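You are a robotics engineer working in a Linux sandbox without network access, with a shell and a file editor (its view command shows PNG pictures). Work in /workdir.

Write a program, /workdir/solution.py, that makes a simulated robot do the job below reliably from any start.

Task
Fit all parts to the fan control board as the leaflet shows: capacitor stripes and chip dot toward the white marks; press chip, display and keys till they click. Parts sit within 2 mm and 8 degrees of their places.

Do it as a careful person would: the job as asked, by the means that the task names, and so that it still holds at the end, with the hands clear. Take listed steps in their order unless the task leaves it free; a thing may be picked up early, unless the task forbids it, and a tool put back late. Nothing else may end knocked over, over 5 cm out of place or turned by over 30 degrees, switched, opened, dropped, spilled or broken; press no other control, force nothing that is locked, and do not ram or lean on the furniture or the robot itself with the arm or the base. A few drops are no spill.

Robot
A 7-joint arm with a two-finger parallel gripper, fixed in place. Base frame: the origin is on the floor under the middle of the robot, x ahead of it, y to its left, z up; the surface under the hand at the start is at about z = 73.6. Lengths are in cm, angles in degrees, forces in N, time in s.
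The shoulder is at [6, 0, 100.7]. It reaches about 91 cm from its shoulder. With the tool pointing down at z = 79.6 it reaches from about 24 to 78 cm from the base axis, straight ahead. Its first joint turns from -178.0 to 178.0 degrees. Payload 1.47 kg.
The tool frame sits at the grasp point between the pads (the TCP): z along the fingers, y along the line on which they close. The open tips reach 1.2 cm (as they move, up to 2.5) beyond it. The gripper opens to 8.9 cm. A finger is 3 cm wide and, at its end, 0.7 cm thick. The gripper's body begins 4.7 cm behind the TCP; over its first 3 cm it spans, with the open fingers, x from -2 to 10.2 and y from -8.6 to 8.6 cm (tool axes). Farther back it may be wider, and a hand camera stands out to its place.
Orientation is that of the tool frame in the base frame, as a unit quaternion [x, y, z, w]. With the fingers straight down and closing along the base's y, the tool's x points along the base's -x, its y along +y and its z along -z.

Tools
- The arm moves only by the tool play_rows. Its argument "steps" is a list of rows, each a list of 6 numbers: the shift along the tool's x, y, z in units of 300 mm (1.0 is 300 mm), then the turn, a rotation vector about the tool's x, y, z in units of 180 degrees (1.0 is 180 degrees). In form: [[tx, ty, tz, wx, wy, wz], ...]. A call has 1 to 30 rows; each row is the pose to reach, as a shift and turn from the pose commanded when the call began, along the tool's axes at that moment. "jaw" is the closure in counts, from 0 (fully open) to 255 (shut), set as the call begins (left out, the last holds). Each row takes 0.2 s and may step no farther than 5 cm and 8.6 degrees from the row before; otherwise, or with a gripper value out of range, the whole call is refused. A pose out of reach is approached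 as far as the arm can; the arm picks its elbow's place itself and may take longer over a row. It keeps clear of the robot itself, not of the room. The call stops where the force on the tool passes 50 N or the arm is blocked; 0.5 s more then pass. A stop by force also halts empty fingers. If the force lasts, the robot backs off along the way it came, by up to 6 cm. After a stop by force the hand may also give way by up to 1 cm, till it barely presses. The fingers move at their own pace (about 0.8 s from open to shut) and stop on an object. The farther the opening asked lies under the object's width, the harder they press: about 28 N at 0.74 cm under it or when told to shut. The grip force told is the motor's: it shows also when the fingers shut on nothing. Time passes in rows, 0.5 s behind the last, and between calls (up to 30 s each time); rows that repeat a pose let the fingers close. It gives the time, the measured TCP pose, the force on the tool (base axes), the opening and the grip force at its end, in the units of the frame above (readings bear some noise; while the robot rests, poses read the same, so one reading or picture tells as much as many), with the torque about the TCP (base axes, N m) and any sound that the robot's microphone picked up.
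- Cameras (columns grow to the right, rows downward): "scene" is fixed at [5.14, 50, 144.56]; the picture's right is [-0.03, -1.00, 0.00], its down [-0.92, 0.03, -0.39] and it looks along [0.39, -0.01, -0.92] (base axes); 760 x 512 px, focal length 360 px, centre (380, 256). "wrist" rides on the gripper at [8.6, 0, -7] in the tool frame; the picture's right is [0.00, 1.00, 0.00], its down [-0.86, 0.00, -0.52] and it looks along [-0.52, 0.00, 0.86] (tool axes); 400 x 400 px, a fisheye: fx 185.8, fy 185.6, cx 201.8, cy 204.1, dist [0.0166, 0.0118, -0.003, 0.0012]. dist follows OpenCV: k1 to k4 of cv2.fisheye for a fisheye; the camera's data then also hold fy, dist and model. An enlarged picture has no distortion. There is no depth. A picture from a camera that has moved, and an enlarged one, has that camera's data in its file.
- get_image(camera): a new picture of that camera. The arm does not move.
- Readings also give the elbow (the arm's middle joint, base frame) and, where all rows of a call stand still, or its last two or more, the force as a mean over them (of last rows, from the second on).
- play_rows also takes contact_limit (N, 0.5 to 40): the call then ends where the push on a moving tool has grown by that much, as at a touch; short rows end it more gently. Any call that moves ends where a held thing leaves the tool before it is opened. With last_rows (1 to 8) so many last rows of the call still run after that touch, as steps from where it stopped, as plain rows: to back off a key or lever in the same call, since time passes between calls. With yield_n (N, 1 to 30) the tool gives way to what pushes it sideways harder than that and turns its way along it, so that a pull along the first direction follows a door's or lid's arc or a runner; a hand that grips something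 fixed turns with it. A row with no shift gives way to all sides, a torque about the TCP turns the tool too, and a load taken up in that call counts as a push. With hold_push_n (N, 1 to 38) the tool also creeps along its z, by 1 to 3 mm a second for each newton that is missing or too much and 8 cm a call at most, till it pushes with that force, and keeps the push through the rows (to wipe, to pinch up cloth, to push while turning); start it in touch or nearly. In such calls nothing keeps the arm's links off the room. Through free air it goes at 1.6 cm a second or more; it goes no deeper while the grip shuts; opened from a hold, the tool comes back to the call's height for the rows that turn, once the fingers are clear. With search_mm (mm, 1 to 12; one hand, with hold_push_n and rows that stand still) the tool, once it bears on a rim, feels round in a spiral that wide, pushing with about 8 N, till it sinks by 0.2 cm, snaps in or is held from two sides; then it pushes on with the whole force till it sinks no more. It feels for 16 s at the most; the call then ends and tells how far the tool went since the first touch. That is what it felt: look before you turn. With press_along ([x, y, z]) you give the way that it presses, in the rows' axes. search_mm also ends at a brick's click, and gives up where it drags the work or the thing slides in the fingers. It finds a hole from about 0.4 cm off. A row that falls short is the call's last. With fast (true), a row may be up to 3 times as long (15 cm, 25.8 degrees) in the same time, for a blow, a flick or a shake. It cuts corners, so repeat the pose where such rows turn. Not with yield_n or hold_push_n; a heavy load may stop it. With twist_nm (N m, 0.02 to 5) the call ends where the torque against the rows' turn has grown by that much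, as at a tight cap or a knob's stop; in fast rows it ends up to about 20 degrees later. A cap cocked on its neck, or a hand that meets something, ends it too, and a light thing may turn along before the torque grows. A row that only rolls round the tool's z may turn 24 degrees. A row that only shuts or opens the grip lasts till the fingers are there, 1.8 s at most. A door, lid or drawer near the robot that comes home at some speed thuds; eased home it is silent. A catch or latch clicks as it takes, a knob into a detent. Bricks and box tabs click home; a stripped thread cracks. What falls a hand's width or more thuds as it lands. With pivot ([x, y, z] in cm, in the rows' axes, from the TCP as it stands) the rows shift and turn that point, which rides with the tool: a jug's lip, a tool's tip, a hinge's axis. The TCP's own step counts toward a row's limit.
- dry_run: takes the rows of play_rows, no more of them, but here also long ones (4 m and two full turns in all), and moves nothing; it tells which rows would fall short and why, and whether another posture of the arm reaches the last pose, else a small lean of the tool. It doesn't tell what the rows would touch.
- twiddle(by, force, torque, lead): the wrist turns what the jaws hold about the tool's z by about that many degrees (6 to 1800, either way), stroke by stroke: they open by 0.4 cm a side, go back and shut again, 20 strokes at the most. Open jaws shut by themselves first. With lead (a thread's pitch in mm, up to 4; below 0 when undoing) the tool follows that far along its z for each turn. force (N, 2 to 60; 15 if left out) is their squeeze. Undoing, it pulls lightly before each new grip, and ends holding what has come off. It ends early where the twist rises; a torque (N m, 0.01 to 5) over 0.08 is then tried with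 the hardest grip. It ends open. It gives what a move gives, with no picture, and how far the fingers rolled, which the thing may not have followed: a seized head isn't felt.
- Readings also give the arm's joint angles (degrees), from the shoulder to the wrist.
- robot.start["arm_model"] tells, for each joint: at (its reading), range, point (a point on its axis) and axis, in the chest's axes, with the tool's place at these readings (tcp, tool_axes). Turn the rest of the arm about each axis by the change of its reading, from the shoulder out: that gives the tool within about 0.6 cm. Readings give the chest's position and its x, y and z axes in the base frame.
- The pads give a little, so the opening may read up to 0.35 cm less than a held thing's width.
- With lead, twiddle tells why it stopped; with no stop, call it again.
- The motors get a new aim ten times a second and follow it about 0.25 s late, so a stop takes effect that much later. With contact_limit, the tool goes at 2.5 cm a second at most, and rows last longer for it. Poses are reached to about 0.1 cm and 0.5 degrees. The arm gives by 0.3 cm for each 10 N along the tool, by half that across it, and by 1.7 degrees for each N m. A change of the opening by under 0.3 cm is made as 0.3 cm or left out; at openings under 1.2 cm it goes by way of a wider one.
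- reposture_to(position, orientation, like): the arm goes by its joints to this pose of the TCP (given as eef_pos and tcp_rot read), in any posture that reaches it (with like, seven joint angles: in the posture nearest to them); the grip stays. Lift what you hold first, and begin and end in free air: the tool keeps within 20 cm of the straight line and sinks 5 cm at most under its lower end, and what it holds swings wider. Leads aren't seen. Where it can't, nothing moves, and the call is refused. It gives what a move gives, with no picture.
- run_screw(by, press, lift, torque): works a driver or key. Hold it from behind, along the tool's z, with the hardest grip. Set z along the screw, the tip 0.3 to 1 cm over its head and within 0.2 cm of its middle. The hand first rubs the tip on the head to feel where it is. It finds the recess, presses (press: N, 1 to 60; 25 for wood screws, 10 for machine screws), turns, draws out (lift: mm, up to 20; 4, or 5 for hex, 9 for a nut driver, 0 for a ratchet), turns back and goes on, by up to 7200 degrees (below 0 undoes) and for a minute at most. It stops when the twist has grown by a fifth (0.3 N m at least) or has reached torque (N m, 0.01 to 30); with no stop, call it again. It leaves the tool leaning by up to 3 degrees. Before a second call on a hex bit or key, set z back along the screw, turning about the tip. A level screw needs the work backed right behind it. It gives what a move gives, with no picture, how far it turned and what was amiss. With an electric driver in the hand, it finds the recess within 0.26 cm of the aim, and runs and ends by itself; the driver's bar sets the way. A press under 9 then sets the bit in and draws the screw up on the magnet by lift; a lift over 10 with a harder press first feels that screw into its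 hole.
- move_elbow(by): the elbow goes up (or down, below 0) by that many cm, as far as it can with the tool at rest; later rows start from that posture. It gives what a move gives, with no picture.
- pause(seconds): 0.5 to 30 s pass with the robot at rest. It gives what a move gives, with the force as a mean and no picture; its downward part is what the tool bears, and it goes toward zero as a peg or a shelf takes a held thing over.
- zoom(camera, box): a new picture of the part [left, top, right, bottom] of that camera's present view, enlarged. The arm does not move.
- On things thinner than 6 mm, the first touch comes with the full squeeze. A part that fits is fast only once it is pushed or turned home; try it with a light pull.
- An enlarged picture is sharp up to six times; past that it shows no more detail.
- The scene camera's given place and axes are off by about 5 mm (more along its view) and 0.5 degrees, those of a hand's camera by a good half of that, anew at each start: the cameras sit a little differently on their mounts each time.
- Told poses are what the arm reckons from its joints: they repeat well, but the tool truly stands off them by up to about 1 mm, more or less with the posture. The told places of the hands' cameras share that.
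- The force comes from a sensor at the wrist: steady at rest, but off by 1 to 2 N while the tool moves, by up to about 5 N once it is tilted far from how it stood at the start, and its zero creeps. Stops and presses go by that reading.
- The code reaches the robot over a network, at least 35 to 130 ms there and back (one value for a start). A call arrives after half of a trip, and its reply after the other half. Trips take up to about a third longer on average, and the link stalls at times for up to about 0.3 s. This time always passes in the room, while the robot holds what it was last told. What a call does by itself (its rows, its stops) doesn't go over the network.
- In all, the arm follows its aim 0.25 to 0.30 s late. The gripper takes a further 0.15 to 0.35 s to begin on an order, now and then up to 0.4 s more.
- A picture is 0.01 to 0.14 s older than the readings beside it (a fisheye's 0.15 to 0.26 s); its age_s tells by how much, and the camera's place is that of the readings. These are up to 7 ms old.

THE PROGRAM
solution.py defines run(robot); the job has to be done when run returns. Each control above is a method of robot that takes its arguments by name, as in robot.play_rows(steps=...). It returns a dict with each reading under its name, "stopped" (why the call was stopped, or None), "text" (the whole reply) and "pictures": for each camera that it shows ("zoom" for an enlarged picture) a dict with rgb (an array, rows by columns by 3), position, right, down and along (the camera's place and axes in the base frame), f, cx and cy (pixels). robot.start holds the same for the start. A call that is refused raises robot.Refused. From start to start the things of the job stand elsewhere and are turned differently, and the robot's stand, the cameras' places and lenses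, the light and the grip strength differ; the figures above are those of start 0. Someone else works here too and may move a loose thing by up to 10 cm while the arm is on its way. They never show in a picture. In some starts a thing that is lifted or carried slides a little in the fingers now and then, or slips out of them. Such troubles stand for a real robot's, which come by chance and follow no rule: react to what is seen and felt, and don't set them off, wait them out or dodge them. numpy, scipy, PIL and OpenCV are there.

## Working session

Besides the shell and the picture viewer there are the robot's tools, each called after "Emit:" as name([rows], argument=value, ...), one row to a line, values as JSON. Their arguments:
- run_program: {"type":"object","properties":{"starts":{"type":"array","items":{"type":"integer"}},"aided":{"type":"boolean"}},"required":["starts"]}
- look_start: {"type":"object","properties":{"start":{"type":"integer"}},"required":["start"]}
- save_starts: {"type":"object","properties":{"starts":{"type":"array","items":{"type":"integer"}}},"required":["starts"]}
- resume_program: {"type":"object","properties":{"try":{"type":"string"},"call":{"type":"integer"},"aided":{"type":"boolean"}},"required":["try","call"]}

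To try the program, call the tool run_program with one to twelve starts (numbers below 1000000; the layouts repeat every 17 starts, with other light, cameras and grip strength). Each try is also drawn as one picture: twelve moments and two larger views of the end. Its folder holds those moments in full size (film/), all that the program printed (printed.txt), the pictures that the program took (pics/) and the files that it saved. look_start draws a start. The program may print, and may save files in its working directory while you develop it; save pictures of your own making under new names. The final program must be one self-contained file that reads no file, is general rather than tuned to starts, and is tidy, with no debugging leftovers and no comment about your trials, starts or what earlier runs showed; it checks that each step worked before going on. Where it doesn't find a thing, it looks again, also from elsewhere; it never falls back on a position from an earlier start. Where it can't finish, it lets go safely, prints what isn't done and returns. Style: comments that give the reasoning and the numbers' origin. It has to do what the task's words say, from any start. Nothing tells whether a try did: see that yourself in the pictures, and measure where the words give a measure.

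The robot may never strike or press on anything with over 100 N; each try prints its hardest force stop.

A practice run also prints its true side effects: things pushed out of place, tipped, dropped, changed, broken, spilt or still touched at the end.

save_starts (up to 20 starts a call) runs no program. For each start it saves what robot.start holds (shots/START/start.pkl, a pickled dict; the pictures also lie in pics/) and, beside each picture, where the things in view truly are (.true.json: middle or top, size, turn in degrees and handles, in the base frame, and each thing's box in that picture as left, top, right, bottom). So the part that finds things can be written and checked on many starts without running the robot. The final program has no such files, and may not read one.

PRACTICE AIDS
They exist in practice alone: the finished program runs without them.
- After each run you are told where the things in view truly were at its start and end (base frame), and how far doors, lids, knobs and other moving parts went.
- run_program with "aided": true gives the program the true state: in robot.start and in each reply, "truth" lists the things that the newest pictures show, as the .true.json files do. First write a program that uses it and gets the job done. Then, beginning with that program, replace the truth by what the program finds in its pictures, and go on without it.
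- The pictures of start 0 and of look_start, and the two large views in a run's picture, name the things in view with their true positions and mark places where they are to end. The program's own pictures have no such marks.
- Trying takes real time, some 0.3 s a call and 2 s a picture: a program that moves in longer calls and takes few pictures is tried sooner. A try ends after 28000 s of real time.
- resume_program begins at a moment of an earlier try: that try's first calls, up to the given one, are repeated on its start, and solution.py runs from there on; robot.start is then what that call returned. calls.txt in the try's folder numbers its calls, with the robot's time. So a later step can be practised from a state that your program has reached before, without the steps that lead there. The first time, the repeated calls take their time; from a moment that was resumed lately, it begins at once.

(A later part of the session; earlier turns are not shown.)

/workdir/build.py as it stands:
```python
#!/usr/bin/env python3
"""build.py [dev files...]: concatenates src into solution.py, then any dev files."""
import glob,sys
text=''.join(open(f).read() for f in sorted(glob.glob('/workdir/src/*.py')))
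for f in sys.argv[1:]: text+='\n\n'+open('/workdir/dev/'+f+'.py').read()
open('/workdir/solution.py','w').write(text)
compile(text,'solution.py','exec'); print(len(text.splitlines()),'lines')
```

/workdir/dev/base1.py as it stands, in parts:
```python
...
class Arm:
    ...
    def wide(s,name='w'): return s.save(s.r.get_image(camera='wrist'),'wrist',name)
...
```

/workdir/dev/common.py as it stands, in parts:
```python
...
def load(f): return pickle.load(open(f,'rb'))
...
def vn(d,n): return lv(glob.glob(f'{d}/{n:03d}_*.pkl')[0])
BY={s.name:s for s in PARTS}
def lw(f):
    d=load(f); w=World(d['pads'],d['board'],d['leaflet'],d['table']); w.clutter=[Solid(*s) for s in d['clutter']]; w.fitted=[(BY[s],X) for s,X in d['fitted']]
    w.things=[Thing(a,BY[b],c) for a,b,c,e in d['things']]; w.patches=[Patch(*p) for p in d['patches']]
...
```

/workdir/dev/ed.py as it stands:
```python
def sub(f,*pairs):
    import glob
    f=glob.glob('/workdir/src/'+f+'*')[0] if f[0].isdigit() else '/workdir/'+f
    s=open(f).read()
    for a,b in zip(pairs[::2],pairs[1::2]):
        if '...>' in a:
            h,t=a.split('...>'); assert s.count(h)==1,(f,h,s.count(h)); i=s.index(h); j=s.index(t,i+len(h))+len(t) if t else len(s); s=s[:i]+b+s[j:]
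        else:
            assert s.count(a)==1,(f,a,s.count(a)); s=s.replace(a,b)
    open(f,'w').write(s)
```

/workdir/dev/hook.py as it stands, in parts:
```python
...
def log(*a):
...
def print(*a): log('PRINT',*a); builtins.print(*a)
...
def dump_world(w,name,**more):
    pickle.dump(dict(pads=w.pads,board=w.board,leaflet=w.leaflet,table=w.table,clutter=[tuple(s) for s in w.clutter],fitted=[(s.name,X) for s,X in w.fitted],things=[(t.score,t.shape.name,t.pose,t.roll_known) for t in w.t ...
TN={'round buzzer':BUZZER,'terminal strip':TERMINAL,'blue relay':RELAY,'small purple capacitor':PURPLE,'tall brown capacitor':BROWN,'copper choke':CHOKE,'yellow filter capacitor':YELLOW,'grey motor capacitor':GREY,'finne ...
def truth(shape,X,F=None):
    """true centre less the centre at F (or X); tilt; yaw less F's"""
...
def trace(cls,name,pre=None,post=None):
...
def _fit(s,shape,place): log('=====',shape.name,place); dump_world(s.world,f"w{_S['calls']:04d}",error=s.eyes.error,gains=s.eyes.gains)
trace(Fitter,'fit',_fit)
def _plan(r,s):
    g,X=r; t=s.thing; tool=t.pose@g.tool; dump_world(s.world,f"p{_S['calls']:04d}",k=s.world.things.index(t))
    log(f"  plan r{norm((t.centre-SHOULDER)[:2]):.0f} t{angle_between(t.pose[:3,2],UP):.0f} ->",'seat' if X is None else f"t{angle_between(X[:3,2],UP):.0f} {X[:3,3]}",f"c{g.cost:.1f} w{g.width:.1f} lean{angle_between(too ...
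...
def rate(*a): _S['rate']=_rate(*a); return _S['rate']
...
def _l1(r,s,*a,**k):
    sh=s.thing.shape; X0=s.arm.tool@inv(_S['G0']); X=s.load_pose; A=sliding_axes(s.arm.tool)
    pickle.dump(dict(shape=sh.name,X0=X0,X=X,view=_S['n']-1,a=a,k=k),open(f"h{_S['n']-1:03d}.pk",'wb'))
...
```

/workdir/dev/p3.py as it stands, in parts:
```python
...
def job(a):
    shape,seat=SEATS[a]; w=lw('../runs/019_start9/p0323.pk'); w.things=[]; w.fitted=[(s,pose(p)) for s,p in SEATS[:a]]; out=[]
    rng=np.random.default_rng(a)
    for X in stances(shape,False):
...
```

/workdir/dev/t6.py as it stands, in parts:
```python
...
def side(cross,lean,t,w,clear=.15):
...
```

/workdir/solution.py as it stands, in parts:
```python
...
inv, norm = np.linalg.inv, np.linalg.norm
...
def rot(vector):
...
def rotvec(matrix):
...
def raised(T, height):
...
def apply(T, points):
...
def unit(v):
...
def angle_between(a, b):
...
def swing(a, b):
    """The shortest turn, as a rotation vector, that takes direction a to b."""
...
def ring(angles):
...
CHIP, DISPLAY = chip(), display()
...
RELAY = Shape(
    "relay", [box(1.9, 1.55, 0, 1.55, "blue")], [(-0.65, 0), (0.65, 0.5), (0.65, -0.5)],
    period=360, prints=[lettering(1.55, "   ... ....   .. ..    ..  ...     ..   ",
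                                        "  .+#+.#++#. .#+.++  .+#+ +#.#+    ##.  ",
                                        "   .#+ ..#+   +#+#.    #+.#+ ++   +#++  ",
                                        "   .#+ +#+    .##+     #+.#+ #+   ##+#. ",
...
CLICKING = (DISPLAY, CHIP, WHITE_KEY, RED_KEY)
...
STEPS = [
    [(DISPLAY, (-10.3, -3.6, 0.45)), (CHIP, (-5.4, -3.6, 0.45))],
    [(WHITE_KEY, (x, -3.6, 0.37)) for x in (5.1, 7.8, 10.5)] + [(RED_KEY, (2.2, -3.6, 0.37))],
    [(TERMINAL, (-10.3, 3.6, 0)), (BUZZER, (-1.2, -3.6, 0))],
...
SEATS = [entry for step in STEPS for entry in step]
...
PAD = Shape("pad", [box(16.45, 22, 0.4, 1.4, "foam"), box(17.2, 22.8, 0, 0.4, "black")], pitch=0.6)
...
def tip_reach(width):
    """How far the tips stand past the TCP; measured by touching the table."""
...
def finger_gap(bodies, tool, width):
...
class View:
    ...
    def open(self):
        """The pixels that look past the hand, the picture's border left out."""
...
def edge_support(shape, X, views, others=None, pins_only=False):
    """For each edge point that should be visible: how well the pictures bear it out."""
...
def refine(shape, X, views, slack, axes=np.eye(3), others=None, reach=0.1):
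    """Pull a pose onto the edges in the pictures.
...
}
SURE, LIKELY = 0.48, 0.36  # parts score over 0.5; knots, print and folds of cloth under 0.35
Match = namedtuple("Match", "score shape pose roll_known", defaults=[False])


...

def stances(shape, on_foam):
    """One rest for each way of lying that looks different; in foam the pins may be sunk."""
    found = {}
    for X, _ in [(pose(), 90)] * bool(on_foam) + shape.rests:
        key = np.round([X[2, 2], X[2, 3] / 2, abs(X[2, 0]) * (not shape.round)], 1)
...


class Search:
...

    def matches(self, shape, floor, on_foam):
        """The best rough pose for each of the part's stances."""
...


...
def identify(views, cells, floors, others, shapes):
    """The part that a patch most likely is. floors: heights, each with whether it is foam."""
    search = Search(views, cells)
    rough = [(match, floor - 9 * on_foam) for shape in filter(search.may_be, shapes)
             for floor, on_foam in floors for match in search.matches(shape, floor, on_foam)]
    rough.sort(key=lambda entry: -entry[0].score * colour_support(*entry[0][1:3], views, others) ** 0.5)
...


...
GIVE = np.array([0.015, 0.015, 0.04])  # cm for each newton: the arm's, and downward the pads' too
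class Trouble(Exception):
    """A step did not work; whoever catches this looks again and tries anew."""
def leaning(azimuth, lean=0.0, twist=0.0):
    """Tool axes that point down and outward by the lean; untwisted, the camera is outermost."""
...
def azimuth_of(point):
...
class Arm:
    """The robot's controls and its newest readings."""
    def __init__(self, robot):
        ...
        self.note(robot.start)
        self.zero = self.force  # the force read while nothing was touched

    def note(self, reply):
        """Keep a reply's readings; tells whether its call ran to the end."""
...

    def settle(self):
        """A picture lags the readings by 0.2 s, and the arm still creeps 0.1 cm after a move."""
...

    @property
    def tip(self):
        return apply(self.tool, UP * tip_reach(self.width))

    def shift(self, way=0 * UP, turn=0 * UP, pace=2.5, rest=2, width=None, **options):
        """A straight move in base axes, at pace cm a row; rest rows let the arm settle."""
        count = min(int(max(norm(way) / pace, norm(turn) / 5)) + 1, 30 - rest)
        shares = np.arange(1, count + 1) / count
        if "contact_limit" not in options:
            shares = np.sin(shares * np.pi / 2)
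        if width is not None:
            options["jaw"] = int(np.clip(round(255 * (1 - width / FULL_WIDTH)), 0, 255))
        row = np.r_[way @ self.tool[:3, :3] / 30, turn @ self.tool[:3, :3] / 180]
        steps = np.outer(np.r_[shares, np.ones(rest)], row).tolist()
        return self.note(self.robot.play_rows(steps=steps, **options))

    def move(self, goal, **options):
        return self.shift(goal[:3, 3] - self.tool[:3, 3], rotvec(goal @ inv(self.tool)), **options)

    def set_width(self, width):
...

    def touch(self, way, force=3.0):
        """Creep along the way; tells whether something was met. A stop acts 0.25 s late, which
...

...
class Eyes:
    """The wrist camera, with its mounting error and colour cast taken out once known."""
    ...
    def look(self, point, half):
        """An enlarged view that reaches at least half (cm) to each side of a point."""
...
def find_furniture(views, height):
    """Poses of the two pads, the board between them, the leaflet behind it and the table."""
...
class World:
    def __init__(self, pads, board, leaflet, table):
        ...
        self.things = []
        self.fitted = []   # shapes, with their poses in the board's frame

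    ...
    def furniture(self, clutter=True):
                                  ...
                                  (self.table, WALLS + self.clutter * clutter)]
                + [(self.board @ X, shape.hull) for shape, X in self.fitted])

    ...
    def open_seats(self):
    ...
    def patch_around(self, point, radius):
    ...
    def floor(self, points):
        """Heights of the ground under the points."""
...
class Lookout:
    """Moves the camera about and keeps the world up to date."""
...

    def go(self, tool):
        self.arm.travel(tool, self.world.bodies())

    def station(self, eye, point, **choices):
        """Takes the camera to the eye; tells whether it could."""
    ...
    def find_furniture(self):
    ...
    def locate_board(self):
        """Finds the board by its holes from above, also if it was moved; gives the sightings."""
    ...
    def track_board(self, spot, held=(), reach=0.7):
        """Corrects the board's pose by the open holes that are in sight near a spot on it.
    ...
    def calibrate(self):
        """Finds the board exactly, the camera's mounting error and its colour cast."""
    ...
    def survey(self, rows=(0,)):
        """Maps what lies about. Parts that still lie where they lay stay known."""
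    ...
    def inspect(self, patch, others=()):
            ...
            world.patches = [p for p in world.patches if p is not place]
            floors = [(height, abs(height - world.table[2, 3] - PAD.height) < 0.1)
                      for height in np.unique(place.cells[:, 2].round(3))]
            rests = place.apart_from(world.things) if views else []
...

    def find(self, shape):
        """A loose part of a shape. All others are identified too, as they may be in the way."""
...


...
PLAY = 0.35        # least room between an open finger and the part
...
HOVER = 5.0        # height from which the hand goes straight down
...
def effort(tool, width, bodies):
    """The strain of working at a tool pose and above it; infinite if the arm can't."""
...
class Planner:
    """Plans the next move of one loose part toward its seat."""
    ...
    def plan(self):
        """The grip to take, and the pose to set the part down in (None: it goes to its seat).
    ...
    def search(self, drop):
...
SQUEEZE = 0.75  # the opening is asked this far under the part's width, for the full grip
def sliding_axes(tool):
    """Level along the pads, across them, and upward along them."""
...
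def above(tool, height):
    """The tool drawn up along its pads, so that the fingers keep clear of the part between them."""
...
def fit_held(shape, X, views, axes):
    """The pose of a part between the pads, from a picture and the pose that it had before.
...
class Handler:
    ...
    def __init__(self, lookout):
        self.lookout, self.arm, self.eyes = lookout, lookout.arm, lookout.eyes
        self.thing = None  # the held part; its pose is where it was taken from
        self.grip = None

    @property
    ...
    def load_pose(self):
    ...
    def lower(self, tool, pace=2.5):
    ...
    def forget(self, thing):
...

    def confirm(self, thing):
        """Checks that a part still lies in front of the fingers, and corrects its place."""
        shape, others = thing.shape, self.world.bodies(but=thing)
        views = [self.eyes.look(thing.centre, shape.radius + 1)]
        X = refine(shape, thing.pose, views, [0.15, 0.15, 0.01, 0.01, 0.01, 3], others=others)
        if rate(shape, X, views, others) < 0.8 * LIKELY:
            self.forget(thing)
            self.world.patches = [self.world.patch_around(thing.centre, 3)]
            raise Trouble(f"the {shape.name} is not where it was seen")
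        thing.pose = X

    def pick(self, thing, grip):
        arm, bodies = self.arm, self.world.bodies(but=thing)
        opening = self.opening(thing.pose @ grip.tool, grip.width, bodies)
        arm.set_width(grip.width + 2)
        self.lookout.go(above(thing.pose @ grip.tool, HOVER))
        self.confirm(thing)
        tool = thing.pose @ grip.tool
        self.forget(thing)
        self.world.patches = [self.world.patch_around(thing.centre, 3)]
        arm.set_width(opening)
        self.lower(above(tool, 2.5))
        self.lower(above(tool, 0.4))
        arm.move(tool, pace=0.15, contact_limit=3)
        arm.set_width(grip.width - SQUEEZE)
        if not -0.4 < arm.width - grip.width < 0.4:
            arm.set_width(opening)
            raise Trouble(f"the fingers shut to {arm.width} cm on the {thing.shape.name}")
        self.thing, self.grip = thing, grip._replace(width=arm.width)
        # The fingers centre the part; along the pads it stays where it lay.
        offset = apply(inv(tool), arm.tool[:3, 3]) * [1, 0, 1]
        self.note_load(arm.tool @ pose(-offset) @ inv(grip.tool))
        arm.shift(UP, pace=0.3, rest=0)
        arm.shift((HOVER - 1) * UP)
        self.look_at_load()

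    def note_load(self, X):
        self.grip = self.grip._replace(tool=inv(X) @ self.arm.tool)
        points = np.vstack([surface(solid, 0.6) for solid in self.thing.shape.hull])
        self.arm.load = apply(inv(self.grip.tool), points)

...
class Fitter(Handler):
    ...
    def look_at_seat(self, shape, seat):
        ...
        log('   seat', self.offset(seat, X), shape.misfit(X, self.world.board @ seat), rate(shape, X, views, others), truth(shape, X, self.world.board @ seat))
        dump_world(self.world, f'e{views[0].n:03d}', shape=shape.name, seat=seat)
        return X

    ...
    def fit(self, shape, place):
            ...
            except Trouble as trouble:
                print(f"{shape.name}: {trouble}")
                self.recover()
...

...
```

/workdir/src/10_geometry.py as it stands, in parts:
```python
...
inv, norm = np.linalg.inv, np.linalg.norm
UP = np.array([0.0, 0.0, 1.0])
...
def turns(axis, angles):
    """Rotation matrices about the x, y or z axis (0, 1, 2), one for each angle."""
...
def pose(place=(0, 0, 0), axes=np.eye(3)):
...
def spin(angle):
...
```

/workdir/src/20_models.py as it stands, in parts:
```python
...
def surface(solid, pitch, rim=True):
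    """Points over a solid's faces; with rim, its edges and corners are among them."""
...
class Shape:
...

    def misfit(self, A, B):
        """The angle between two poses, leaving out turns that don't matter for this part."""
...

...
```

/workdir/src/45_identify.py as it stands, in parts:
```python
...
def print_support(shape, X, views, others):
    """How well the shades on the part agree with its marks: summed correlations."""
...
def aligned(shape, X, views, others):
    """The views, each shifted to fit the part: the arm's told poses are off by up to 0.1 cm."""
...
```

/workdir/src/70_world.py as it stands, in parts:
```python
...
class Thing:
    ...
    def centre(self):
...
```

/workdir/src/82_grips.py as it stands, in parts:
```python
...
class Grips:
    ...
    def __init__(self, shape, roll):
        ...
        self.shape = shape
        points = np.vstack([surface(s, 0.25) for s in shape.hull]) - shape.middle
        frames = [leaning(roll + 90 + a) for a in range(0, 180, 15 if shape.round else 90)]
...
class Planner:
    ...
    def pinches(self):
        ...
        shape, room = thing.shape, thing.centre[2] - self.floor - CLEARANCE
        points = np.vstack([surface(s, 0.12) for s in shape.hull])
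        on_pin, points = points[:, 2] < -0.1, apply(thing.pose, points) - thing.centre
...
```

```bash
cd /workdir/dev && python3 - <<'E'
from ed import sub
sub('82','''                target = self.stage(places[way[1]].pose, [proven(*leg) for leg in legs[:2]])
                if target is not None:
                    return proven(*legs[0]), target
''','''                release, rest = places[way[1]].pose, sources[way[1]].pose
                first, second = proven(*legs[0]), proven(*legs[1])
                target = self.stage(release, [first, second._replace(tool=inv(release) @ rest @ second.tool)])
                if target is not None:
                    return first, target
''','''        The smallest parts can only be turned over if''','''        Flat parts can only be turned over if''')
E
python3 p3.py [2,5,7]; cat ../src/60_furniture.py ../src/64_patches.py
```

```text
white ke t90x0 >t25 c3.1 seat c1.3 0.5s
white ke t0x0 seat c1.3 0.3s
white ke t180x0 >t110 c2.8 seat c5.3 0.2s
red key t90x0 >t25 c2.7 seat c1.3 0.7s
red key t0x0 seat c1.4 0.6s
red key t180x0 >t110 c2.8 seat c5.3 0.2s
buzzer t90x1 >t90 c1.1 >t0 c4.1 >t0 c1.0 >t0 c1.0 >t0 c1.0 0.8s
buzzer t31x0 seat c1.6 0.1s
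buzzer t180x0 >t90d c4.3 >t31 c2.2 seat c1.6 0.6s


# ---------------------------------------------------------------------------
# Finding the pads, the board and the leaflet in wide views (about 2 pixels per cm)
# ---------------------------------------------------------------------------

PAD_SPACING = 52


def pink(rgb):
    return tones(rgb) @ np.float32([-0.5, 3, 4])


def orange(rgb):
    return tones(rgb) @ np.float32([0, 2, -1.5])


def printed(rgb):
    """Dark print on a pale ground."""
    paper = tones(cv2.morphologyEx(rgb, cv2.MORPH_CLOSE, np.ones((7, 7))))
    return paper @ np.float32([1, -2, 2]) + np.minimum(8 * (paper - tones(rgb))[..., 0], 2.5)


def plain(rgb):
    """Bright and even, as neither the floor nor the shade beside the table is."""
    return 2 * tones(cv2.morphologyEx(rgb, cv2.MORPH_OPEN, np.ones((9, 9))))[..., 0]


def level_poses(frame, places, yaws):
    """Every pairing of places (x, y) and yaws in a frame."""
    T = np.tile(np.eye(4), (len(places), len(yaws), 1, 1))
    T[..., :3, :3], T[..., :2, 3] = turns(2, yaws), places[:, None]
    return frame @ T.reshape(-1, 4, 4)


def outline_scores(views, trait, shape, poses, gap):
    """For each pose: how much more of a trait lies just inside the shape's top than around it."""
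    face, out = shape.solids[0], ring(np.repeat([0, 90, 180, 270], 4))
    along = np.cross(UP, out) * np.tile(spaced(1, 0.5), 4)[:, None]
    rim = face.centre + (UP + out + along) * face.half
    points = np.vstack([rim - gap * out, rim + gap * out])
    images = [np.where(view.open, blur(trait(view.rgb), gap), np.float32("nan")) for view in views]
    scores = []
    for some in np.array_split(poses, len(poses) // 9000 + 1):
        placed = points @ some[:, :3, :3].transpose(0, 2, 1) + some[:, None, :3, 3]
        total = count = 0
        for view, image in zip(views, images):
            inside, outside = np.split(sample(image, np.clip(view.project(placed), -9, 9999)), 2, 1)
            total = total + np.nan_to_num(np.tanh(inside - outside))
            count = count + np.isfinite(inside - outside)
        sides = (total / np.maximum(count, 1)).reshape(-1, 4, 4).mean(2)
        scores.append(0.7 * sides.mean(1) + 0.3 * sides.min(1))
    return np.concatenate(scores)


def find_outline(views, trait, shape, poses, stance=np.eye(4)):
    """A big flat thing's pose and score: the likeliest rough poses are fitted to the edges."""
    scores = outline_scores(views, trait, shape, poses @ stance, 2.0)
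    steps, found = np.arange(-2, 2.1, 0.5), []
    for _ in range(5):
        rough = poses[scores.argmax()]
        scores[norm((poses - rough)[:, :2] * [15, 0, 0, 1], axis=(1, 2)) < 3.5] = -1
        near = level_poses(rough, grid(steps, steps), np.arange(-4.5, 5, 1.5)) @ stance
        X = near[outline_scores(views, trait, shape, near, 1.0).argmax()]
        X = refine(shape, X, views, [2, 2, 0.5, 0.01, 0.01, 5], reach=shape.pitch * 1.2)
        found.append((X, outline_scores(views, trait, shape, X[None], 1.5)[0]
                      * edge_support(shape, X, views)))
    return max(found, key=lambda entry: entry[1])


def find_board(views, bench):
    """The board's pose, but for a half turn."""
    steps = np.arange(-16, 17, 2.0)
    board, score = find_outline(views, orange, BOARD, level_poses(
        raised(bench, BOARD_HEIGHT), grid(steps, steps), np.arange(0, 180, 6)))
    if score < 0.1:
        raise Trouble("the board is not in sight")
    return board


def find_furniture(views, height):
    """Poses of the two pads, the board between them, the leaflet behind it and the table."""
    benches = np.concatenate([
        level_poses(pose([*SHOULDER[:2], height]) @ spin(azimuth),
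                    grid(np.arange(22, 72, 2.5), [0]), np.arange(-130, -49, 5))
        for azimuth in np.arange(-70, 111, 3)])
    sides = [pose([side * PAD_SPACING / 2, 0, 0]) for side in (-1, 1)]
    scores = [outline_scores(views, pink, PAD, benches @ side, 2.0) for side in sides]
    bench = benches[(sum(scores) + np.minimum(*scores)).argmax()]
    steps = np.arange(-10, 11, 2.0)
    pads, scores = zip(*(find_outline(views, pink, PAD, level_poses(
        bench @ side, grid(steps, steps), np.arange(-24, 25, 6))) for side in sides))
    if min(scores) < 0.12:
        raise Trouble("the two foam pads are not in sight")
    bench = bench_frame(pads)
    leaflet, score = find_outline(views, printed, LEAFLET, level_poses(
        bench, grid(1.5 * steps, steps + 21), np.arange(-24, 25, 4)), LEAFLET_STANCE)
    if score < 0.06:
        raise Trouble("the leaflet is not in sight")
    table, _ = find_outline(views, plain, TABLE, level_poses(
        bench, grid(np.arange(-24, 25, 2), steps + 14), np.arange(-8, 9, 2)))
    return list(pads), find_board(views, bench), leaflet, table


def bench_frame(pads):
    """On the table midway between the pads, x along the table to the right."""
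    left, right = (X[:3, 3] for X in pads)
    return pose((left + right) / 2) @ spin(heading(right - left))


# ---------------------------------------------------------------------------
# Finding what lies about: patches that differ from the ground in every view of them
# ---------------------------------------------------------------------------

CELL = 0.2
# Differences in tone that count as one unit of contrast. Brightness counts least: shadows.
CONTRAST = np.float32([0.45, 0.11, 0.18])


def disc(diameter):
    n = max(1, round(diameter)) | 1
    return cv2.getStructuringElement(cv2.MORPH_ELLIPSE, (n, n))


def ground_labels(view, world, screens):
    """For every second pixel: 1 for the table, 2 for foam, 3 for the board, 0 for all else."""
    n = len(view.rgb) // 2
    ways = 200 * view.rays(grid(range(n), range(n))[:, ::-1] * 2 + 0.5)
    share = np.minimum(screens.entries(view.eye, view.eye + ways).min(0), 1)
    heights = (view.eye[2] + share * ways[:, 2] - world.table[2, 3]).reshape(n, n)
    labels = np.zeros((n, n), np.uint8)
    for label, height in enumerate((0, PAD.height, BOARD_HEIGHT), 1):
        level = (np.abs(heights - height) < 0.01) & view.open[::2, ::2]
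        labels[cv2.erode(level.astype(np.uint8), disc(3)) > 0] = label
    return labels


def contrast_image(view, labels):
    """How much each pixel differs from the median of its ground within some 4 cm."""
    small = cv2.resize(view.rgb, labels.shape, interpolation=cv2.INTER_AREA)
    # Black and white in equal shares drop out of a median.
    filler = (np.indices(labels.shape).sum(0) % 2 * 255)[..., None]
    ground = np.full_like(small, np.nan)
    for label in np.unique(labels[labels > 0]):
        mine = labels == label
        mixed = np.where(mine[..., None], np.clip(small, 0, 255), filler).astype(np.uint8)
        ground[mine] = cv2.medianBlur(mixed, 51)[mine]
    ground = cv2.resize(ground, view.rgb.shape[:2], interpolation=cv2.INTER_NEAREST)
    return norm((tones(blur(view.rgb, 0.8)) - tones(ground)) / CONTRAST, axis=2)


def plan_samples(views, images, points):
    """What each image shows at the points; not a number where it shows nothing."""
    return np.array([cv2.remap(image, np.clip(view.project(points), -9, 999).astype(np.float32),
                               None, cv2.INTER_NEAREST, borderValue=np.nan)
                     for view, image in zip(views, images)])


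def table_plan(world, cell):
    half = TABLE.half - 1.0
    xs, ys = spaced(half[0], cell), spaced(half[1], cell)
    return apply(world.table, grid(xs, ys, [0])).reshape(len(xs), len(ys), 3)


def find_clutter(views, world):
    """Drums over big things that are bluer than wood, such as a cloth, taken to be heaps."""
    screens, plan, images = Bodies(world.furniture(clutter=False)), table_plan(world, 0.5), []
    for view in views:
        table = np.kron(ground_labels(view, world, screens) == 1, np.ones((2, 2), bool))
        blue = tones(blur(view.rgb, 1.5)) @ np.float32([-0.15, -1, 1])
        blue = blue > (np.median(blue[table]) if table.any() else 0) + 0.35
        blue = ndimage.binary_fill_holes(ndimage.binary_closing(blue & table, disc(5)))
        images.append(np.where(table, blue, np.nan))
    mask = np.fmin.reduce(plan_samples(views, images, plan + 0.5 * UP)) > 0
    mask = ndimage.binary_fill_holes(ndimage.binary_closing(mask, disc(5)))
    mask = ndimage.binary_propagation(ndimage.binary_erosion(mask, disc(13)),
                                      mask=ndimage.binary_opening(mask, disc(5)))
    depth = 0.5 * ndimage.distance_transform_edt(mask)
    drums, cells = [], apply(inv(world.table), plan)
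    for inset, height in ((0.0, 2.5), (1.5, 5.5), (3.5, 8.5)):
        bare = depth > inset + 0.6
        while bare.any():
            # The biggest drum inside the heap that covers the deepest bare cell.
            gaps = norm(cells - cells.reshape(-1, 3)[(depth * bare).argmax()], axis=2)
            k = (depth * (gaps < depth - inset - 0.3)).argmax()
            centre, radius = cells.reshape(-1, 3)[k], depth.flat[k] - inset
            drums.append(drum(2 * radius + 1, 0, height, None, *centre[:2]))
            bare &= norm(cells - centre, axis=2) > radius + 0.5
    return drums


def find_patches(views, world, on_board):
    """The patches on the table. The board's own marks and glare are among them if asked."""
    screens, plan = Bodies(world.furniture()), table_plan(world, CELL)
    plan[..., 2] = world.floor(plan).reshape(plan.shape[:2])
    labels = [ground_labels(view, world, screens) % (4 if on_board else 3) for view in views]
    images = [contrast_image(*both) for both in zip(views, labels)]
    # Every part fills its plan at this height, also one that stands on its pins.
    samples = plan_samples(views, images, plan + 0.55 * UP)
    contrast = np.nan_to_num(np.fmin.reduce(samples))
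    # Closing bridges print and fins; opening drops slits, grain and rims.
    contrast = cv2.morphologyEx(contrast, cv2.MORPH_CLOSE, disc(3))
    contrast = cv2.morphologyEx(contrast, cv2.MORPH_OPEN, np.ones((3, 3)))
    labels, count = ndimage.label(
        contrast > np.maximum(0.9, 0.3 * cv2.dilate(contrast, disc(1.6 / CELL))))
    patches, heaps = [], Bodies([(world.table, world.clutter)])
    for label in range(1, count + 1):
        mine = labels == label
        if 0.6 < mine.sum() * CELL ** 2 < 30:
            # Slivers are mostly rims of the furniture: every part is over 1 cm across.
            girth = min(1.0, ndimage.distance_transform_edt(mine).max() * CELL / 0.6)
            hem = heaps.distance(plan[mine] + UP).mean() < 1.5
            patches.append(Patch(plan[mine], np.nanmean(samples[:, mine]) * girth ** 2 / (1 + 3 * hem)))
    return patches
```

```bash
cd /workdir/dev && python3 - <<'E'
from ed import sub
sub('82','''        if shape is BUZZER:...>(0, 25, 90, 110)]
''','''        self.releases = list(self.rests)
        if shape in (WHITE_KEY, RED_KEY, BUZZER):
            # These are too squat to be turned 90 degrees between fingers 3 cm wide. They are
            # let go some 20 degrees short of that, well past their balance, and tip the rest.
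            def tilted(angle):
                axes = turns(0, -angle) @ turns(2, -roll)
                return pose(-UP * (shape.shell(0.25) @ axes[2]).min(), axes)

            self.rests += [tilted(0), tilted(90)]
            self.releases += [tilted(25), tilted(110)]
''','np.vstack([surface(s, 0.25) for s in shape.hull])','shape.shell(0.25)','np.vstack([surface(s, 0.12) for s in shape.hull])','shape.shell(0.12)')
sub('20','''    def misfit(''','''    def shell(self, pitch):
        return np.vstack([surface(solid, pitch) for solid in self.hull])

    def misfit(''')
E
python3 p3.py [5,7]; for p in buzzer 'yellow' grey; do grep -A6 "===== $p" ../runs/020_start1/log.txt | grep -e confirm -e load | cut -d']' -f2- | sed -E 's/  +/ /g'; done; cat > u8.py <<'E'
from common import *
from collections import defaultdict
R=defaultdict(list)
for f in sorted(glob.glob('/workdir/runs/0*/[he]*.pk')):
    H=load(f); sh=BY[H['shape']]; d=os.path.dirname(f); n=int(f[-6:-3])
    if sh.period!=360 or not sh.prints: continue
    X=H['X'] if 'X' in H else H['board']@H['seat']; v=vn(d,n); v,=aligned(sh,X,[v],None)
    R[sh.name[:6],f[-7]].append(print_support(sh,X,[v],None)-print_support(sh,X@spin(180),[v],None))
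for k,a in R.items(): print(k,len(a),np.sort(a)[[0,1,2,len(a)//2]].round(2))
E
python3 u8.py
```

```text
red key t90x0 >t25 c2.7 seat c1.3 0.9s
red key t0x0 seat c1.4 0.7s
red key t180x0 >t110 c2.8 seat c5.3 0.3s
buzzer t90x1 >t25 c2.3 seat c1.6 0.3s
buzzer t31x0 seat c1.6 0.2s
buzzer t180x0 >t110 c2.6 >t110 c1.0 >t110 c1.0 >t110 c1.0 >t110 c1.0 0.8s
 confirm [-0.02 -0.02 0. ] rate 0.73 T[ 0.01 -0.02 0.01] tilt 31/31 yaw -0
 load [ 0.25 0.01 -0.04] [-0. 4. -0.] w 1.68 16.4 sup 0.81 T[-0.1 -0.24 0.09] tilt 31/27 yaw -0
 load [ 0. -0.02 0. ] [ 0. -0. -0.] w 1.68 16.3 sup 0.82 T[0.15 0.09 0.2 ] tilt 4/0 yaw 0
 load [-0.03 -0.01 -0.03] [ 0. -0. -0.] w 1.68 16.4 sup 0.82 T[0.12 0.08 0.17] tilt 4/0 yaw 0
 confirm [-0. 0.01 0. ] rate 0.81 T[ 0.06 -0.02 -0.02] tilt 90/90 yaw 0
 load [ 0.16 -0. -0.18] [0. 1. 0.] w 2.61 22.1 sup 0.84 T[0.03 0.15 0.17] tilt 90/91 yaw 1
 load [-0. -0.01 -0. ] [-0. -0. 0.] w 2.61 21.8 sup 0.88 T[-0.06 0.1 0.17] tilt 90/90 yaw -0
 confirm [-0.01 0.01 0. ] rate 0.58 T[ 0.05 -0.05 0.03] tilt 90/90 yaw -180
 load [-0.01 -0.06 -0.01] [-0. 0. 0.] w 3.2 19.9 sup 0.77 T[ 0.05 -0.03 0.07] tilt 90/90 yaw 180
 load [-0. 0.04 -0. ] [-0. 0. 0.] w 3.2 19.7 sup 0.81 T[-0.05 -0.01 0.01] tilt 90/90 yaw -180
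('chip', 'h') 36 [1.05 1.39 1.47 1.82]
('relay', 'h') 71 [-0.07 -0.07 -0.03  0.34]
('purple', 'h') 20 [-0.09 -0.06 -0.06  0.35]
('brown ', 'h') 26 [-0.44 -0.38  0.12  0.5 ]
('transf', 'h') 10 [0.04 0.17 0.18 0.37]
('chip', 'e') 4 [1.82 1.82 1.82 1.82]
('relay', 'e') 12 [0.03 0.11 0.14 0.21]
('purple', 'e') 8 [0.15 0.18 0.24 0.3 ]
('brown ', 'e') 8 [0.05 0.06 0.3  0.85]
('transf', 'e') 4 [0.36 0.38 0.38 0.38]
```

```bash
cd /workdir/dev && python3 - <<'E'
from ed import sub
sub('22','(DISPLAY, (-10.3, -3.6, 0.45)), (CHIP, (-5.4, -3.6, 0.45))','(DISPLAY, (-10.3, -3.6, 0.58)), (CHIP, (-5.4, -3.6, 0.5))',
'(x, -3.6, 0.37)) for x in (5.1, 7.8, 10.5)] + [(RED_KEY, (2.2, -3.6, 0.37))]','(x, -3.6, 0.4)) for x in (5.1, 7.8, 10.5)] + [(RED_KEY, (2.2, -3.6, 0.4))]')
sub('50','''        self.zero = self.force  # the force read while nothing was touched
''','''        self.zero = self.force  # the force read while nothing was touched
        self.given = 0 * UP     # how far a push has given way to the side
''','''    def push(self, force, done):...>+ lift * UP)
''','''    @property
    def bearing(self):
        return (self.force - self.zero)[2]

    def push(self, force, done):
        """Bears down in steps, up to a force. Left alone the arm would also push sideways, with
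        some 40 % of that, which shifts the board; so it gives way to the side."""
        for _ in range(10):
            if self.bearing > force or done():
                break
            way = GIVE * [*(self.force - self.zero)[:2], -min(9, force + 3 - self.bearing)]
            self.given = self.given + way * [1, 1, 0]
            self.shift(way, pace=0.2)

    def ease(self, lift=0.0):
        """Takes the push off by the way it came, and rises."""
        self.shift(UP * (GIVE[2] * self.bearing + lift) - self.given)
        self.given = 0 * UP
''')
sub('85','''    One picture tells little...>    return same
''','''    One picture tells little of distance and tilt. So these change only if that fits clearly
    better, and the part has also turned or shifted across the line of sight.
    """
    middle = apply(X, shape.middle)
    sight = rot(swing(UP, middle - views[0].eye))
    same = refine(shape, X, views, [0.1, 0.1, 0.003, 0.1, 0.1, 0.5], sight)
    starts = [pose(middle + axes @ [x, 0, z], rot(axes[:, 1] * turn)) @ pose(-middle) @ X
              for x, z, turn in product((-0.3, 0, 0.3), (-0.3, 0, 0.3), (-15, 0, 15))]
    slid = max((refine(shape, Y, views, [0.15, 0.03, 0.15, 0.5, 8, 0.5], axes, reach=0.15)
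                for Y in starts), key=lambda Y: edge_support(shape, Y, views))
    across = norm(((apply(slid, shape.middle) - middle) @ sight)[:2])
    moved = across > 0.12 or norm(rotvec(slid @ inv(X))) > 3
    better = edge_support(shape, slid, views) > 1.15 * edge_support(shape, same, views)
    return slid if moved and better else same
''','''        self.thing = None  # the held part; its pose is where it was taken from
        self.grip = None
''','''        self.shape = self.grip = None  # of the held part
        self.taken_at = None           # the tool's pose when it was picked up
''','''    def forget(self, thing):...>''','''    def confirm(self, thing):
        """Checks that a part still lies in front of the fingers, and corrects its place."""
        shape, others = thing.shape, self.world.bodies()
        views = [self.eyes.look(thing.centre, shape.radius + 1)]
        X = refine(shape, thing.pose, views, [0.15, 0.15, 0.01, 0.01, 0.01, 3], others=others)
        if rate(shape, X, views, others) < 0.8 * LIKELY and edge_support(shape, X, views, others) < SURE:
            raise Trouble("it is not where it was seen")
        thing.pose = X

    def pick(self, thing, grip):
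        arm, bodies = self.arm, self.world.bodies(but=thing)
        opening = self.opening(thing.pose @ grip.tool, grip.width, bodies)
        arm.set_width(opening)
        self.lookout.go(above(thing.pose @ grip.tool, HOVER))
        # Whatever happens from here on, the part has to be looked for anew.
        self.world.things.remove(thing)
        self.lookout.expect_at(thing.centre)
        self.confirm(thing)
        tool = self.taken_at = thing.pose @ grip.tool
        self.lower(above(tool, 2.5))
        self.lower(above(tool, 0.4))
        arm.move(tool, pace=0.15, contact_limit=3)
        arm.set_width(grip.width - SQUEEZE)
        if abs(arm.width - grip.width) > 0.4:
            arm.set_width(opening)
            raise Trouble("the fingers missed it")
        self.shape, self.grip = thing.shape, grip._replace(width=arm.width)
        # The fingers centre the part; along the pads it stays where it lay.
        offset = apply(inv(tool), arm.tool[:3, 3]) * [1, 0, 1]
        self.note_load(arm.tool @ pose(-offset) @ inv(grip.tool))
        arm.shift(UP, pace=0.3, rest=0)
        arm.shift((HOVER - 1) * UP)
        self.look_at_load()

    def note_load(self, X):
        self.grip = self.grip._replace(tool=inv(X) @ self.arm.tool)
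        self.arm.load = apply(inv(self.grip.tool), self.shape.shell(0.6))

    def note_empty(self):
        self.shape, self.arm.load = None, np.zeros((0, 3))

    def holding(self):
        """Empty fingers go on shutting, and their force dies away."""
        self.arm.settle()
        if self.shape and self.arm.grip_force < 3:
            self.note_empty()
            self.lookout.lost_at = self.arm.tip
        return self.shape is not None

    def look_at_load(self):
        """Measures how the held part sits; it may have slid or turned between the pads."""
        if not self.holding():
            raise Trouble("it slipped out of the fingers")
        shape, X = self.shape, self.load_pose
        views = [self.eyes.look(apply(X, shape.middle), shape.radius + 1)]
        self.note_load(fit_held(shape, X, views, sliding_axes(self.arm.tool)))

    def let_go(self):
        """Opens as far as there is room and draws the fingers out."""
        arm = self.arm
        self.lookout.expect_at(apply(self.load_pose, self.shape.middle))
        self.note_empty()
        arm.set_width(self.opening(arm.tool, arm.width, self.world.bodies()))
        arm.shift(sliding_axes(arm.tool)[:, 2] * HOVER, pace=1.5)

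    def release_at(self, tool):
        """Lowers the held part toward a tool pose till it touches, and lets it go."""
        if self.arm.move(raised(tool, 0.7), contact_limit=4):
            self.arm.touch(-1.0 * UP, 2.5)
        self.let_go()

    def set_down(self, X):
        self.lookout.go(raised(X @ self.grip.tool, HOVER))
        self.look_at_load()
        self.release_at(X @ self.grip.tool)

    def put_back(self):
        """Returns the held part to where it came from; failing that, to what lies below."""
        try:
            self.lookout.go(raised(self.taken_at, HOVER))
            self.release_at(self.taken_at)
        except Trouble:
            self.arm.shift(-40 * UP, contact_limit=3)
            self.let_go()
''')
sub('80','''    def go(self, tool):''','''    def expect_at(self, point):
        """A part that is no longer known is first looked for here."""
        self.lost_at, self.world.patches = point, [self.world.patch_around(point, 2.8)]

    def go(self, tool):''',
'''            floors = [(height, abs(height - world.table[2, 3] - PAD.height) < 0.1)
''','''            floors = [(height, height > world.table[2, 3] + 1)
''','''    def find(self, shape):''','''    def amiss(self):
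        """Looks over the board from both ends; gives the fitted parts that no longer look right."""
        world, views, found = self.world, [], []
        for x in (-7, 7):
            if self.station(apply(world.board, [x, 0, 24]), apply(world.board, [x / 2, 0, 0])):
                views += [self.eyes.look(apply(world.board, [spot, 0, 1]), 6.5)
                          for spot in (x, -x / 4)]
        for place, (shape, seat) in world.fitted.items() if views else ():
            X, others = world.board @ seat, world.bodies()
            own = aligned(shape, X, views, others)
            lead = (print_support(shape, X, own, others)
                    - print_support(shape, X @ spin(180), own, others))
            log('  final', shape.name, rate(shape, X, own, others), lead)
            if rate(shape, X, own, others) < SEATED or lead < -0.5:
                found.append(place)
        return found

    def find(self, shape):''')
sub('45','''SURE, LIKELY = 0.48, 0.36  # parts score over 0.5; knots, print and folds of cloth under 0.35
''','''SURE, LIKELY = 0.48, 0.36  # parts score over 0.5; knots, print and folds of cloth under 0.35
SEATED = 0.22  # among its neighbours on the board a part scores over 0.3, an empty seat 0.1
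''','''def stances(shape, on_foam):
    """One rest for each way of lying that looks different; in foam the pins may be sunk."""''','''def stances(shape, sunk):
    """One rest for each way of lying that looks different; also with its pins sunk, if asked."""''','bool(on_foam)','bool(sunk)',
'def matches(self, shape, floor, on_foam)','def matches(self, shape, floor, sunk)','stances(shape, on_foam)','stances(shape, sunk)',
'''each with whether it is foam."""''','''each with whether it takes pins."""''','floor - 9 * on_foam','floor - 9 * sunk','for floor, on_foam in floors for match in search.matches(shape, floor, on_foam)','for floor, sunk in floors for match in search.matches(shape, floor, sunk)')
sub('70','''        self.fitted = []   # shapes, with their poses in the board's frame''','''        self.fitted = {}   # for a seat's place: its part's shape and pose in the board's frame''',
'for shape, X in self.fitted])','for shape, X in self.fitted.values()])',
'''in SEATS
                if not any(np.allclose(X[:3, 3], place) for _, X in self.fitted)]''','''in SEATS if place not in self.fitted]''')
sub('dev/hook.py','for s,X in w.fitted]','for s,X in w.fitted.values()]','sh=s.thing.shape; X0','sh=s.shape; X0',"trace(Fitter,'fit',_fit)","trace(Fitter,'fit',_fit)\n_ff=Fitter.fit\nFitter.fit=lambda *a:_ff(*a) or True")
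for f in('common','res'): sub(f'dev/{f}.py',"[(BY[s],X) for s,X in d['fitted']]","{min((p for _,p in SEATS),key=lambda p:norm(X[:3,3]-p)):(BY[s],X) for s,X in d['fitted']}")
sub('dev/p3.py','[(s,pose(p)) for s,p in SEATS[:a]]','{p:(s,pose(p)) for s,p in SEATS[:a]}')
E
cat > ../src/90_fitter.py <<'E'


# ---------------------------------------------------------------------------
# Fitting. The board slides at 3 N, so a part is never rubbed over it to find its holes:
# it is borne down lightly, and lifted again if it does not sink.
# ---------------------------------------------------------------------------

def aims(shape):
    """Small shifts and turns with which to try a part in its seat, likeliest first.

    A hole takes a pin from 0.1 cm off. Only a round part's roll can be several degrees out.
    """
    shifts = [0 * UP, *0.14 * ring(np.arange(0, 360, 60)), *0.26 * ring(np.arange(30, 360, 60))]
    rolls = (0, 10, -10, 20, -20) if shape.round and shape.pins else (0,)
    pairs = sorted(product(shifts, rolls), key=lambda aim: np.hypot(norm(aim[0]), aim[1] / 150))
    return [pose(shift) @ spin(roll) for shift, roll in pairs[:13]]


class Fitter(Handler):
    """Seats are poses in the board's frame, so they follow the board when it is found anew."""

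    def best_seat(self, place):
        """Of the poses in which the held part fits its place, the easiest for the arm."""
        seats = [pose(place) @ spin(roll) for roll in range(0, 360, self.shape.period or 30)]
        bodies = self.world.bodies()
        efforts = [effort(self.over(seat, 0.15), self.grip.width, bodies) for seat in seats]
        if np.isinf(min(efforts)):
            raise Trouble("held like this, it cannot reach its seat")
        return seats[np.argmin(efforts)]

    def over(self, seat, height):
        """The tool's pose that holds the part at a height over a seat."""
        return raised(self.world.board @ seat @ self.grip.tool, height)

    def offset(self, seat, X):
        return apply(inv(self.world.board @ seat), X[:3, 3])

    def approach(self, place):
        """Brings the held part close over its place, wherever the board now stands; gives the seat."""
        for last in (False, True):
            seat = self.best_seat(place)
            self.lookout.go(self.over(seat, HOVER))
            self.look_at_load()
            if self.lookout.track_board(place, [(self.load_pose, self.shape.hull)]) or last:
                break
            self.lookout.locate_board()
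        self.lower(self.over(seat, 1.6))
        self.look_at_load()
        self.best_seat(place)  # it may have slid on the way
        self.lower(self.over(seat, 0.9))
        return seat

    def tap(self, seat, height):
        """Bears the held part lightly down toward a height over a seat; gives the height reached."""
        self.arm.move(self.over(seat, height + 0.7), pace=0.4)
        self.arm.zero = self.arm.force
        self.arm.move(self.over(seat, height), pace=0.15)
        log('   tap', self.offset(seat, self.load_pose), self.arm.force - self.arm.zero)
        return self.offset(seat, self.load_pose)[2]

    def enter(self, seat):
        """Feels the held part into its holes; tells whether it sank."""
        arm, shape = self.arm, self.shape

        def sunk():
            return rim - self.offset(seat, self.load_pose)[2]

        # A first touch beside the holes tells how high the part stands when it is not in.
        across = unit(arm.tool[:3, 1] * [1, 1, 0]) @ self.world.board[:3, :3]
        rim = np.clip(self.tap(pose(0.33 * across) @ seat, 0.1 if shape.pins else 0.03), 0.3, 0.8)
        # Pins go in by 0.5 cm, and what has to click goes 0.25 cm before that.
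        enough = 0.26 if shape.pins else 0.15
        for aim in aims(shape):
            arm.ease(0.4)
            if arm.bearing < -1.5:  # the holes hold it fast, and the board would come along
                arm.shift(-0.4 * UP)
                return True
            self.tap(seat @ aim, rim - 0.42)
            # A relay's pins are tight from the start. Others are only helped once they are part
            # way in: pushed while on the surface, a part turns between the pads.
            if sunk() < enough and (shape is RELAY or sunk() > 0.42 * enough):
                arm.push(26 if arm.tool[2, 2] < -0.93 and not shape.round else 12,
                         lambda: sunk() > enough + 0.03 or arm.clicked)
                log('   pushed', self.offset(seat, self.load_pose), arm.force - arm.zero)
                self.look_at_load()
                if angle_between(self.load_pose[:3, 2], UP) > 6:
                    break
            if sunk() >= enough or arm.clicked:
                arm.ease()
                log('   eased', self.offset(seat, self.load_pose), arm.force - arm.zero)
                return True
        arm.ease(0.4)
        return False

    def insert(self, place):
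        """Leaves the held part standing in its holes; gives its seat."""
        self.arm.clicked = False
        for _ in range(2):
            seat = self.approach(place)
            if self.enter(seat):
                self.let_go()
                return seat
            self.arm.shift(HOVER * UP)
        raise Trouble("it does not go into its holes")

    def pressing_tool(self, top):
        """A free tool pose with the shut finger tips on a point; upright if the arm allows."""
        bodies = self.world.bodies()
        for lean in (0, 12, -12, 25, -25):
            tools = [pose(top, leaning(azimuth_of(top) + yaw) @ turns(0, lean))
                     @ pose([0, -0.6 * np.sign(lean), -tip_reach(0)]) for yaw in range(0, 360, 30)]
            efforts = [effort(T, -2 * PLAY, bodies) - min(finger_gap(bodies, T, 0), 0.6) for T in tools]
            if min(efforts) < np.inf:
                return tools[np.argmin(efforts)]
        raise Trouble("the fingers cannot get at its top")

    def check_seat(self, shape, seat):
        """The camera has to show the part standing in its seat."""
        X, others = self.world.board @ seat, self.world.bodies()
        views = [self.eyes.look(apply(X, shape.middle), shape.radius + 1)]
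        Y = refine(shape, X, views, [0.1, 0.1, 0.3, 3, 3, 3], others=others, reach=0.15)
        log('   seat', self.offset(seat, Y), shape.misfit(X, Y), rate(shape, Y, views, others), truth(shape, Y, X))
        dump_world(self.world, f'e{views[0].n:03d}', shape=shape.name, seat=seat)
        if rate(shape, Y, views, others) < SEATED or shape.misfit(X, Y) > 8:
            raise Trouble("it does not stand in its seat")

    def press(self, shape, seat):
        """Presses a part home with the shut fingers, and checks the height of its top."""
        arm, world = self.arm, self.world
        tool = inv(world.board) @ self.pressing_tool(apply(world.board @ seat, UP * shape.height))
        self.lookout.go(raised(world.board @ tool, HOVER))
        self.lookout.track_board(seat[:3, 3], [(world.board @ seat, shape.hull)])
        self.check_seat(shape, seat)
        tool = world.board @ tool

        def proud():
            return arm.tool[2, 3] - tool[2, 3]

        arm.set_width(0)
        self.lower(raised(tool, 1.6))
        self.lower(raised(tool, 0.6))
        arm.zero = arm.force
        arm.touch(-0.8 * UP)
        log('   top', arm.tool[:3, 3] - tool[:3, 3])
        # Push fits take up to 35 N; the robot stops by itself at 50.
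        arm.push(40, lambda: proud() < -0.3 or (
            arm.clicked and arm.bearing > 8 if shape in CLICKING else proud() < 0.08 and arm.bearing > 22))
        height = proud()
        log('   pressed', arm.tool[:3, 3] - tool[:3, 3], arm.force - arm.zero, arm.clicked)
        arm.ease(0.1)
        arm.shift(HOVER * UP)
        if abs(height) > (0.1 if shape in CLICKING and not arm.clicked else 0.2):
            raise Trouble(f"after pressing, its top is {height:+.2f} cm off")

    def stands_in(self, thing, place):
        """The seat in which a part that was taken for loose already stands, if any."""
        shape = thing.shape
        for roll in range(0, 360, shape.period or 360):
            seat = pose(place) @ spin(roll)
            fits = shape.misfit(self.world.board @ seat, thing.pose) < 10 or not thing.roll_known
            if fits and np.abs(self.offset(seat, thing.pose)).max() < 0.25:
                return seat
        return None

    def advance(self, shape, place):
        """Takes a part of this shape one move nearer to its place, or home."""
        world, thing = self.world, self.lookout.find(shape)
        if shape is DISPLAY:
            # It reads the same either way up, and is taken to lie upright for the worker.
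            frame = world.board if world.floor(thing.centre)[0] > world.board[2, 3] - 1 else world.table
            thing.pose = thing.pose @ spin(180 * (thing.pose[:3, 0] @ frame[:3, 0] < 0))
        seat = self.stands_in(thing, place)
        if seat is None:
            grip, rest = Planner(world, thing, place).plan()
            self.pick(thing, grip)
            if rest is not None:
                self.set_down(rest)
                return
            seat = self.insert(place)
        else:
            world.things.remove(thing)
        self.press(shape, seat)
        world.fitted[place], world.patches = (shape, seat), []

    def fit(self, shape, place):
        """Tells whether a place got its part. After a trouble the hand is got clear and empty."""
        troubles = 0
        for _ in range(16):
            try:
                self.advance(shape, place)
            except Trouble as trouble:
                print(f"{shape.name}: {trouble}")
                troubles += 1
                if self.arm.tip[2] < self.world.board[2, 3] + HOVER - 1:
                    self.arm.shift(HOVER * UP)
                if self.holding():
                    self.put_back()
            if place in self.world.fitted or troubles > 5:
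                break
        return place in self.world.fitted

    def prepare(self):
        for _ in range(3):
            try:
                self.lookout.find_furniture()
                self.lookout.calibrate()
                self.lookout.survey()
                return True
            except Trouble as trouble:
                print(f"Looking around: {trouble}")
        return False

    def work(self):
        """Follows the leaflet as far as it can; gives the seats that stay open."""
        if not self.prepare():
            return SEATS
        world = self.world
        if all(self.fit(*seat) for seat in world.open_seats()):
            for place in self.lookout.amiss():
                shape, seat = world.fitted.pop(place)
                self.lookout.expect_at(apply(world.board @ seat, shape.middle))
                self.fit(shape, place)
        return world.open_seats()


def run(robot):
    arm = Arm(robot)
    left = Fitter(Lookout(arm, Eyes(arm))).work()
    print("Not fitted: " + ", ".join(shape.name for shape, _ in left) if left
          else "All parts are fitted.")
E
cd ..; python3 build.py hook; python3 -m pyflakes solution.py 2>&1 | head; grep -n 'self\.thing' src/85* src/90*
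```

```text
2569 lines
python3.13: No module named pyflakes
```

```bash
cd /workdir/dev && python3 - <<'E'
from ed import sub
sub('80','''                # A lying part needs...>> 0.9))
''','''                # One on the board goes first, then a lying one, as it needs more room to go in.
                return min(things, key=lambda thing: (
                    not world.on_board(thing), thing.score < SURE, thing.pose[2, 2] > 0.9))
''')
sub('70','''    def open_seats(''','''    def on_board(self, thing):
        return thing.centre[2] > self.board[2, 3]

    def open_seats(''')
sub('90','world.floor(thing.centre)[0] > world.board[2, 3] - 1','world.on_board(thing)')
E
cd ..; python3 build.py hook; (for i in 1 2 3; do sleep 240; top -b -n1 | head -12 | tail -6; done > /tmp/top.txt 2>&1 &)
```

```text
2573 lines
```

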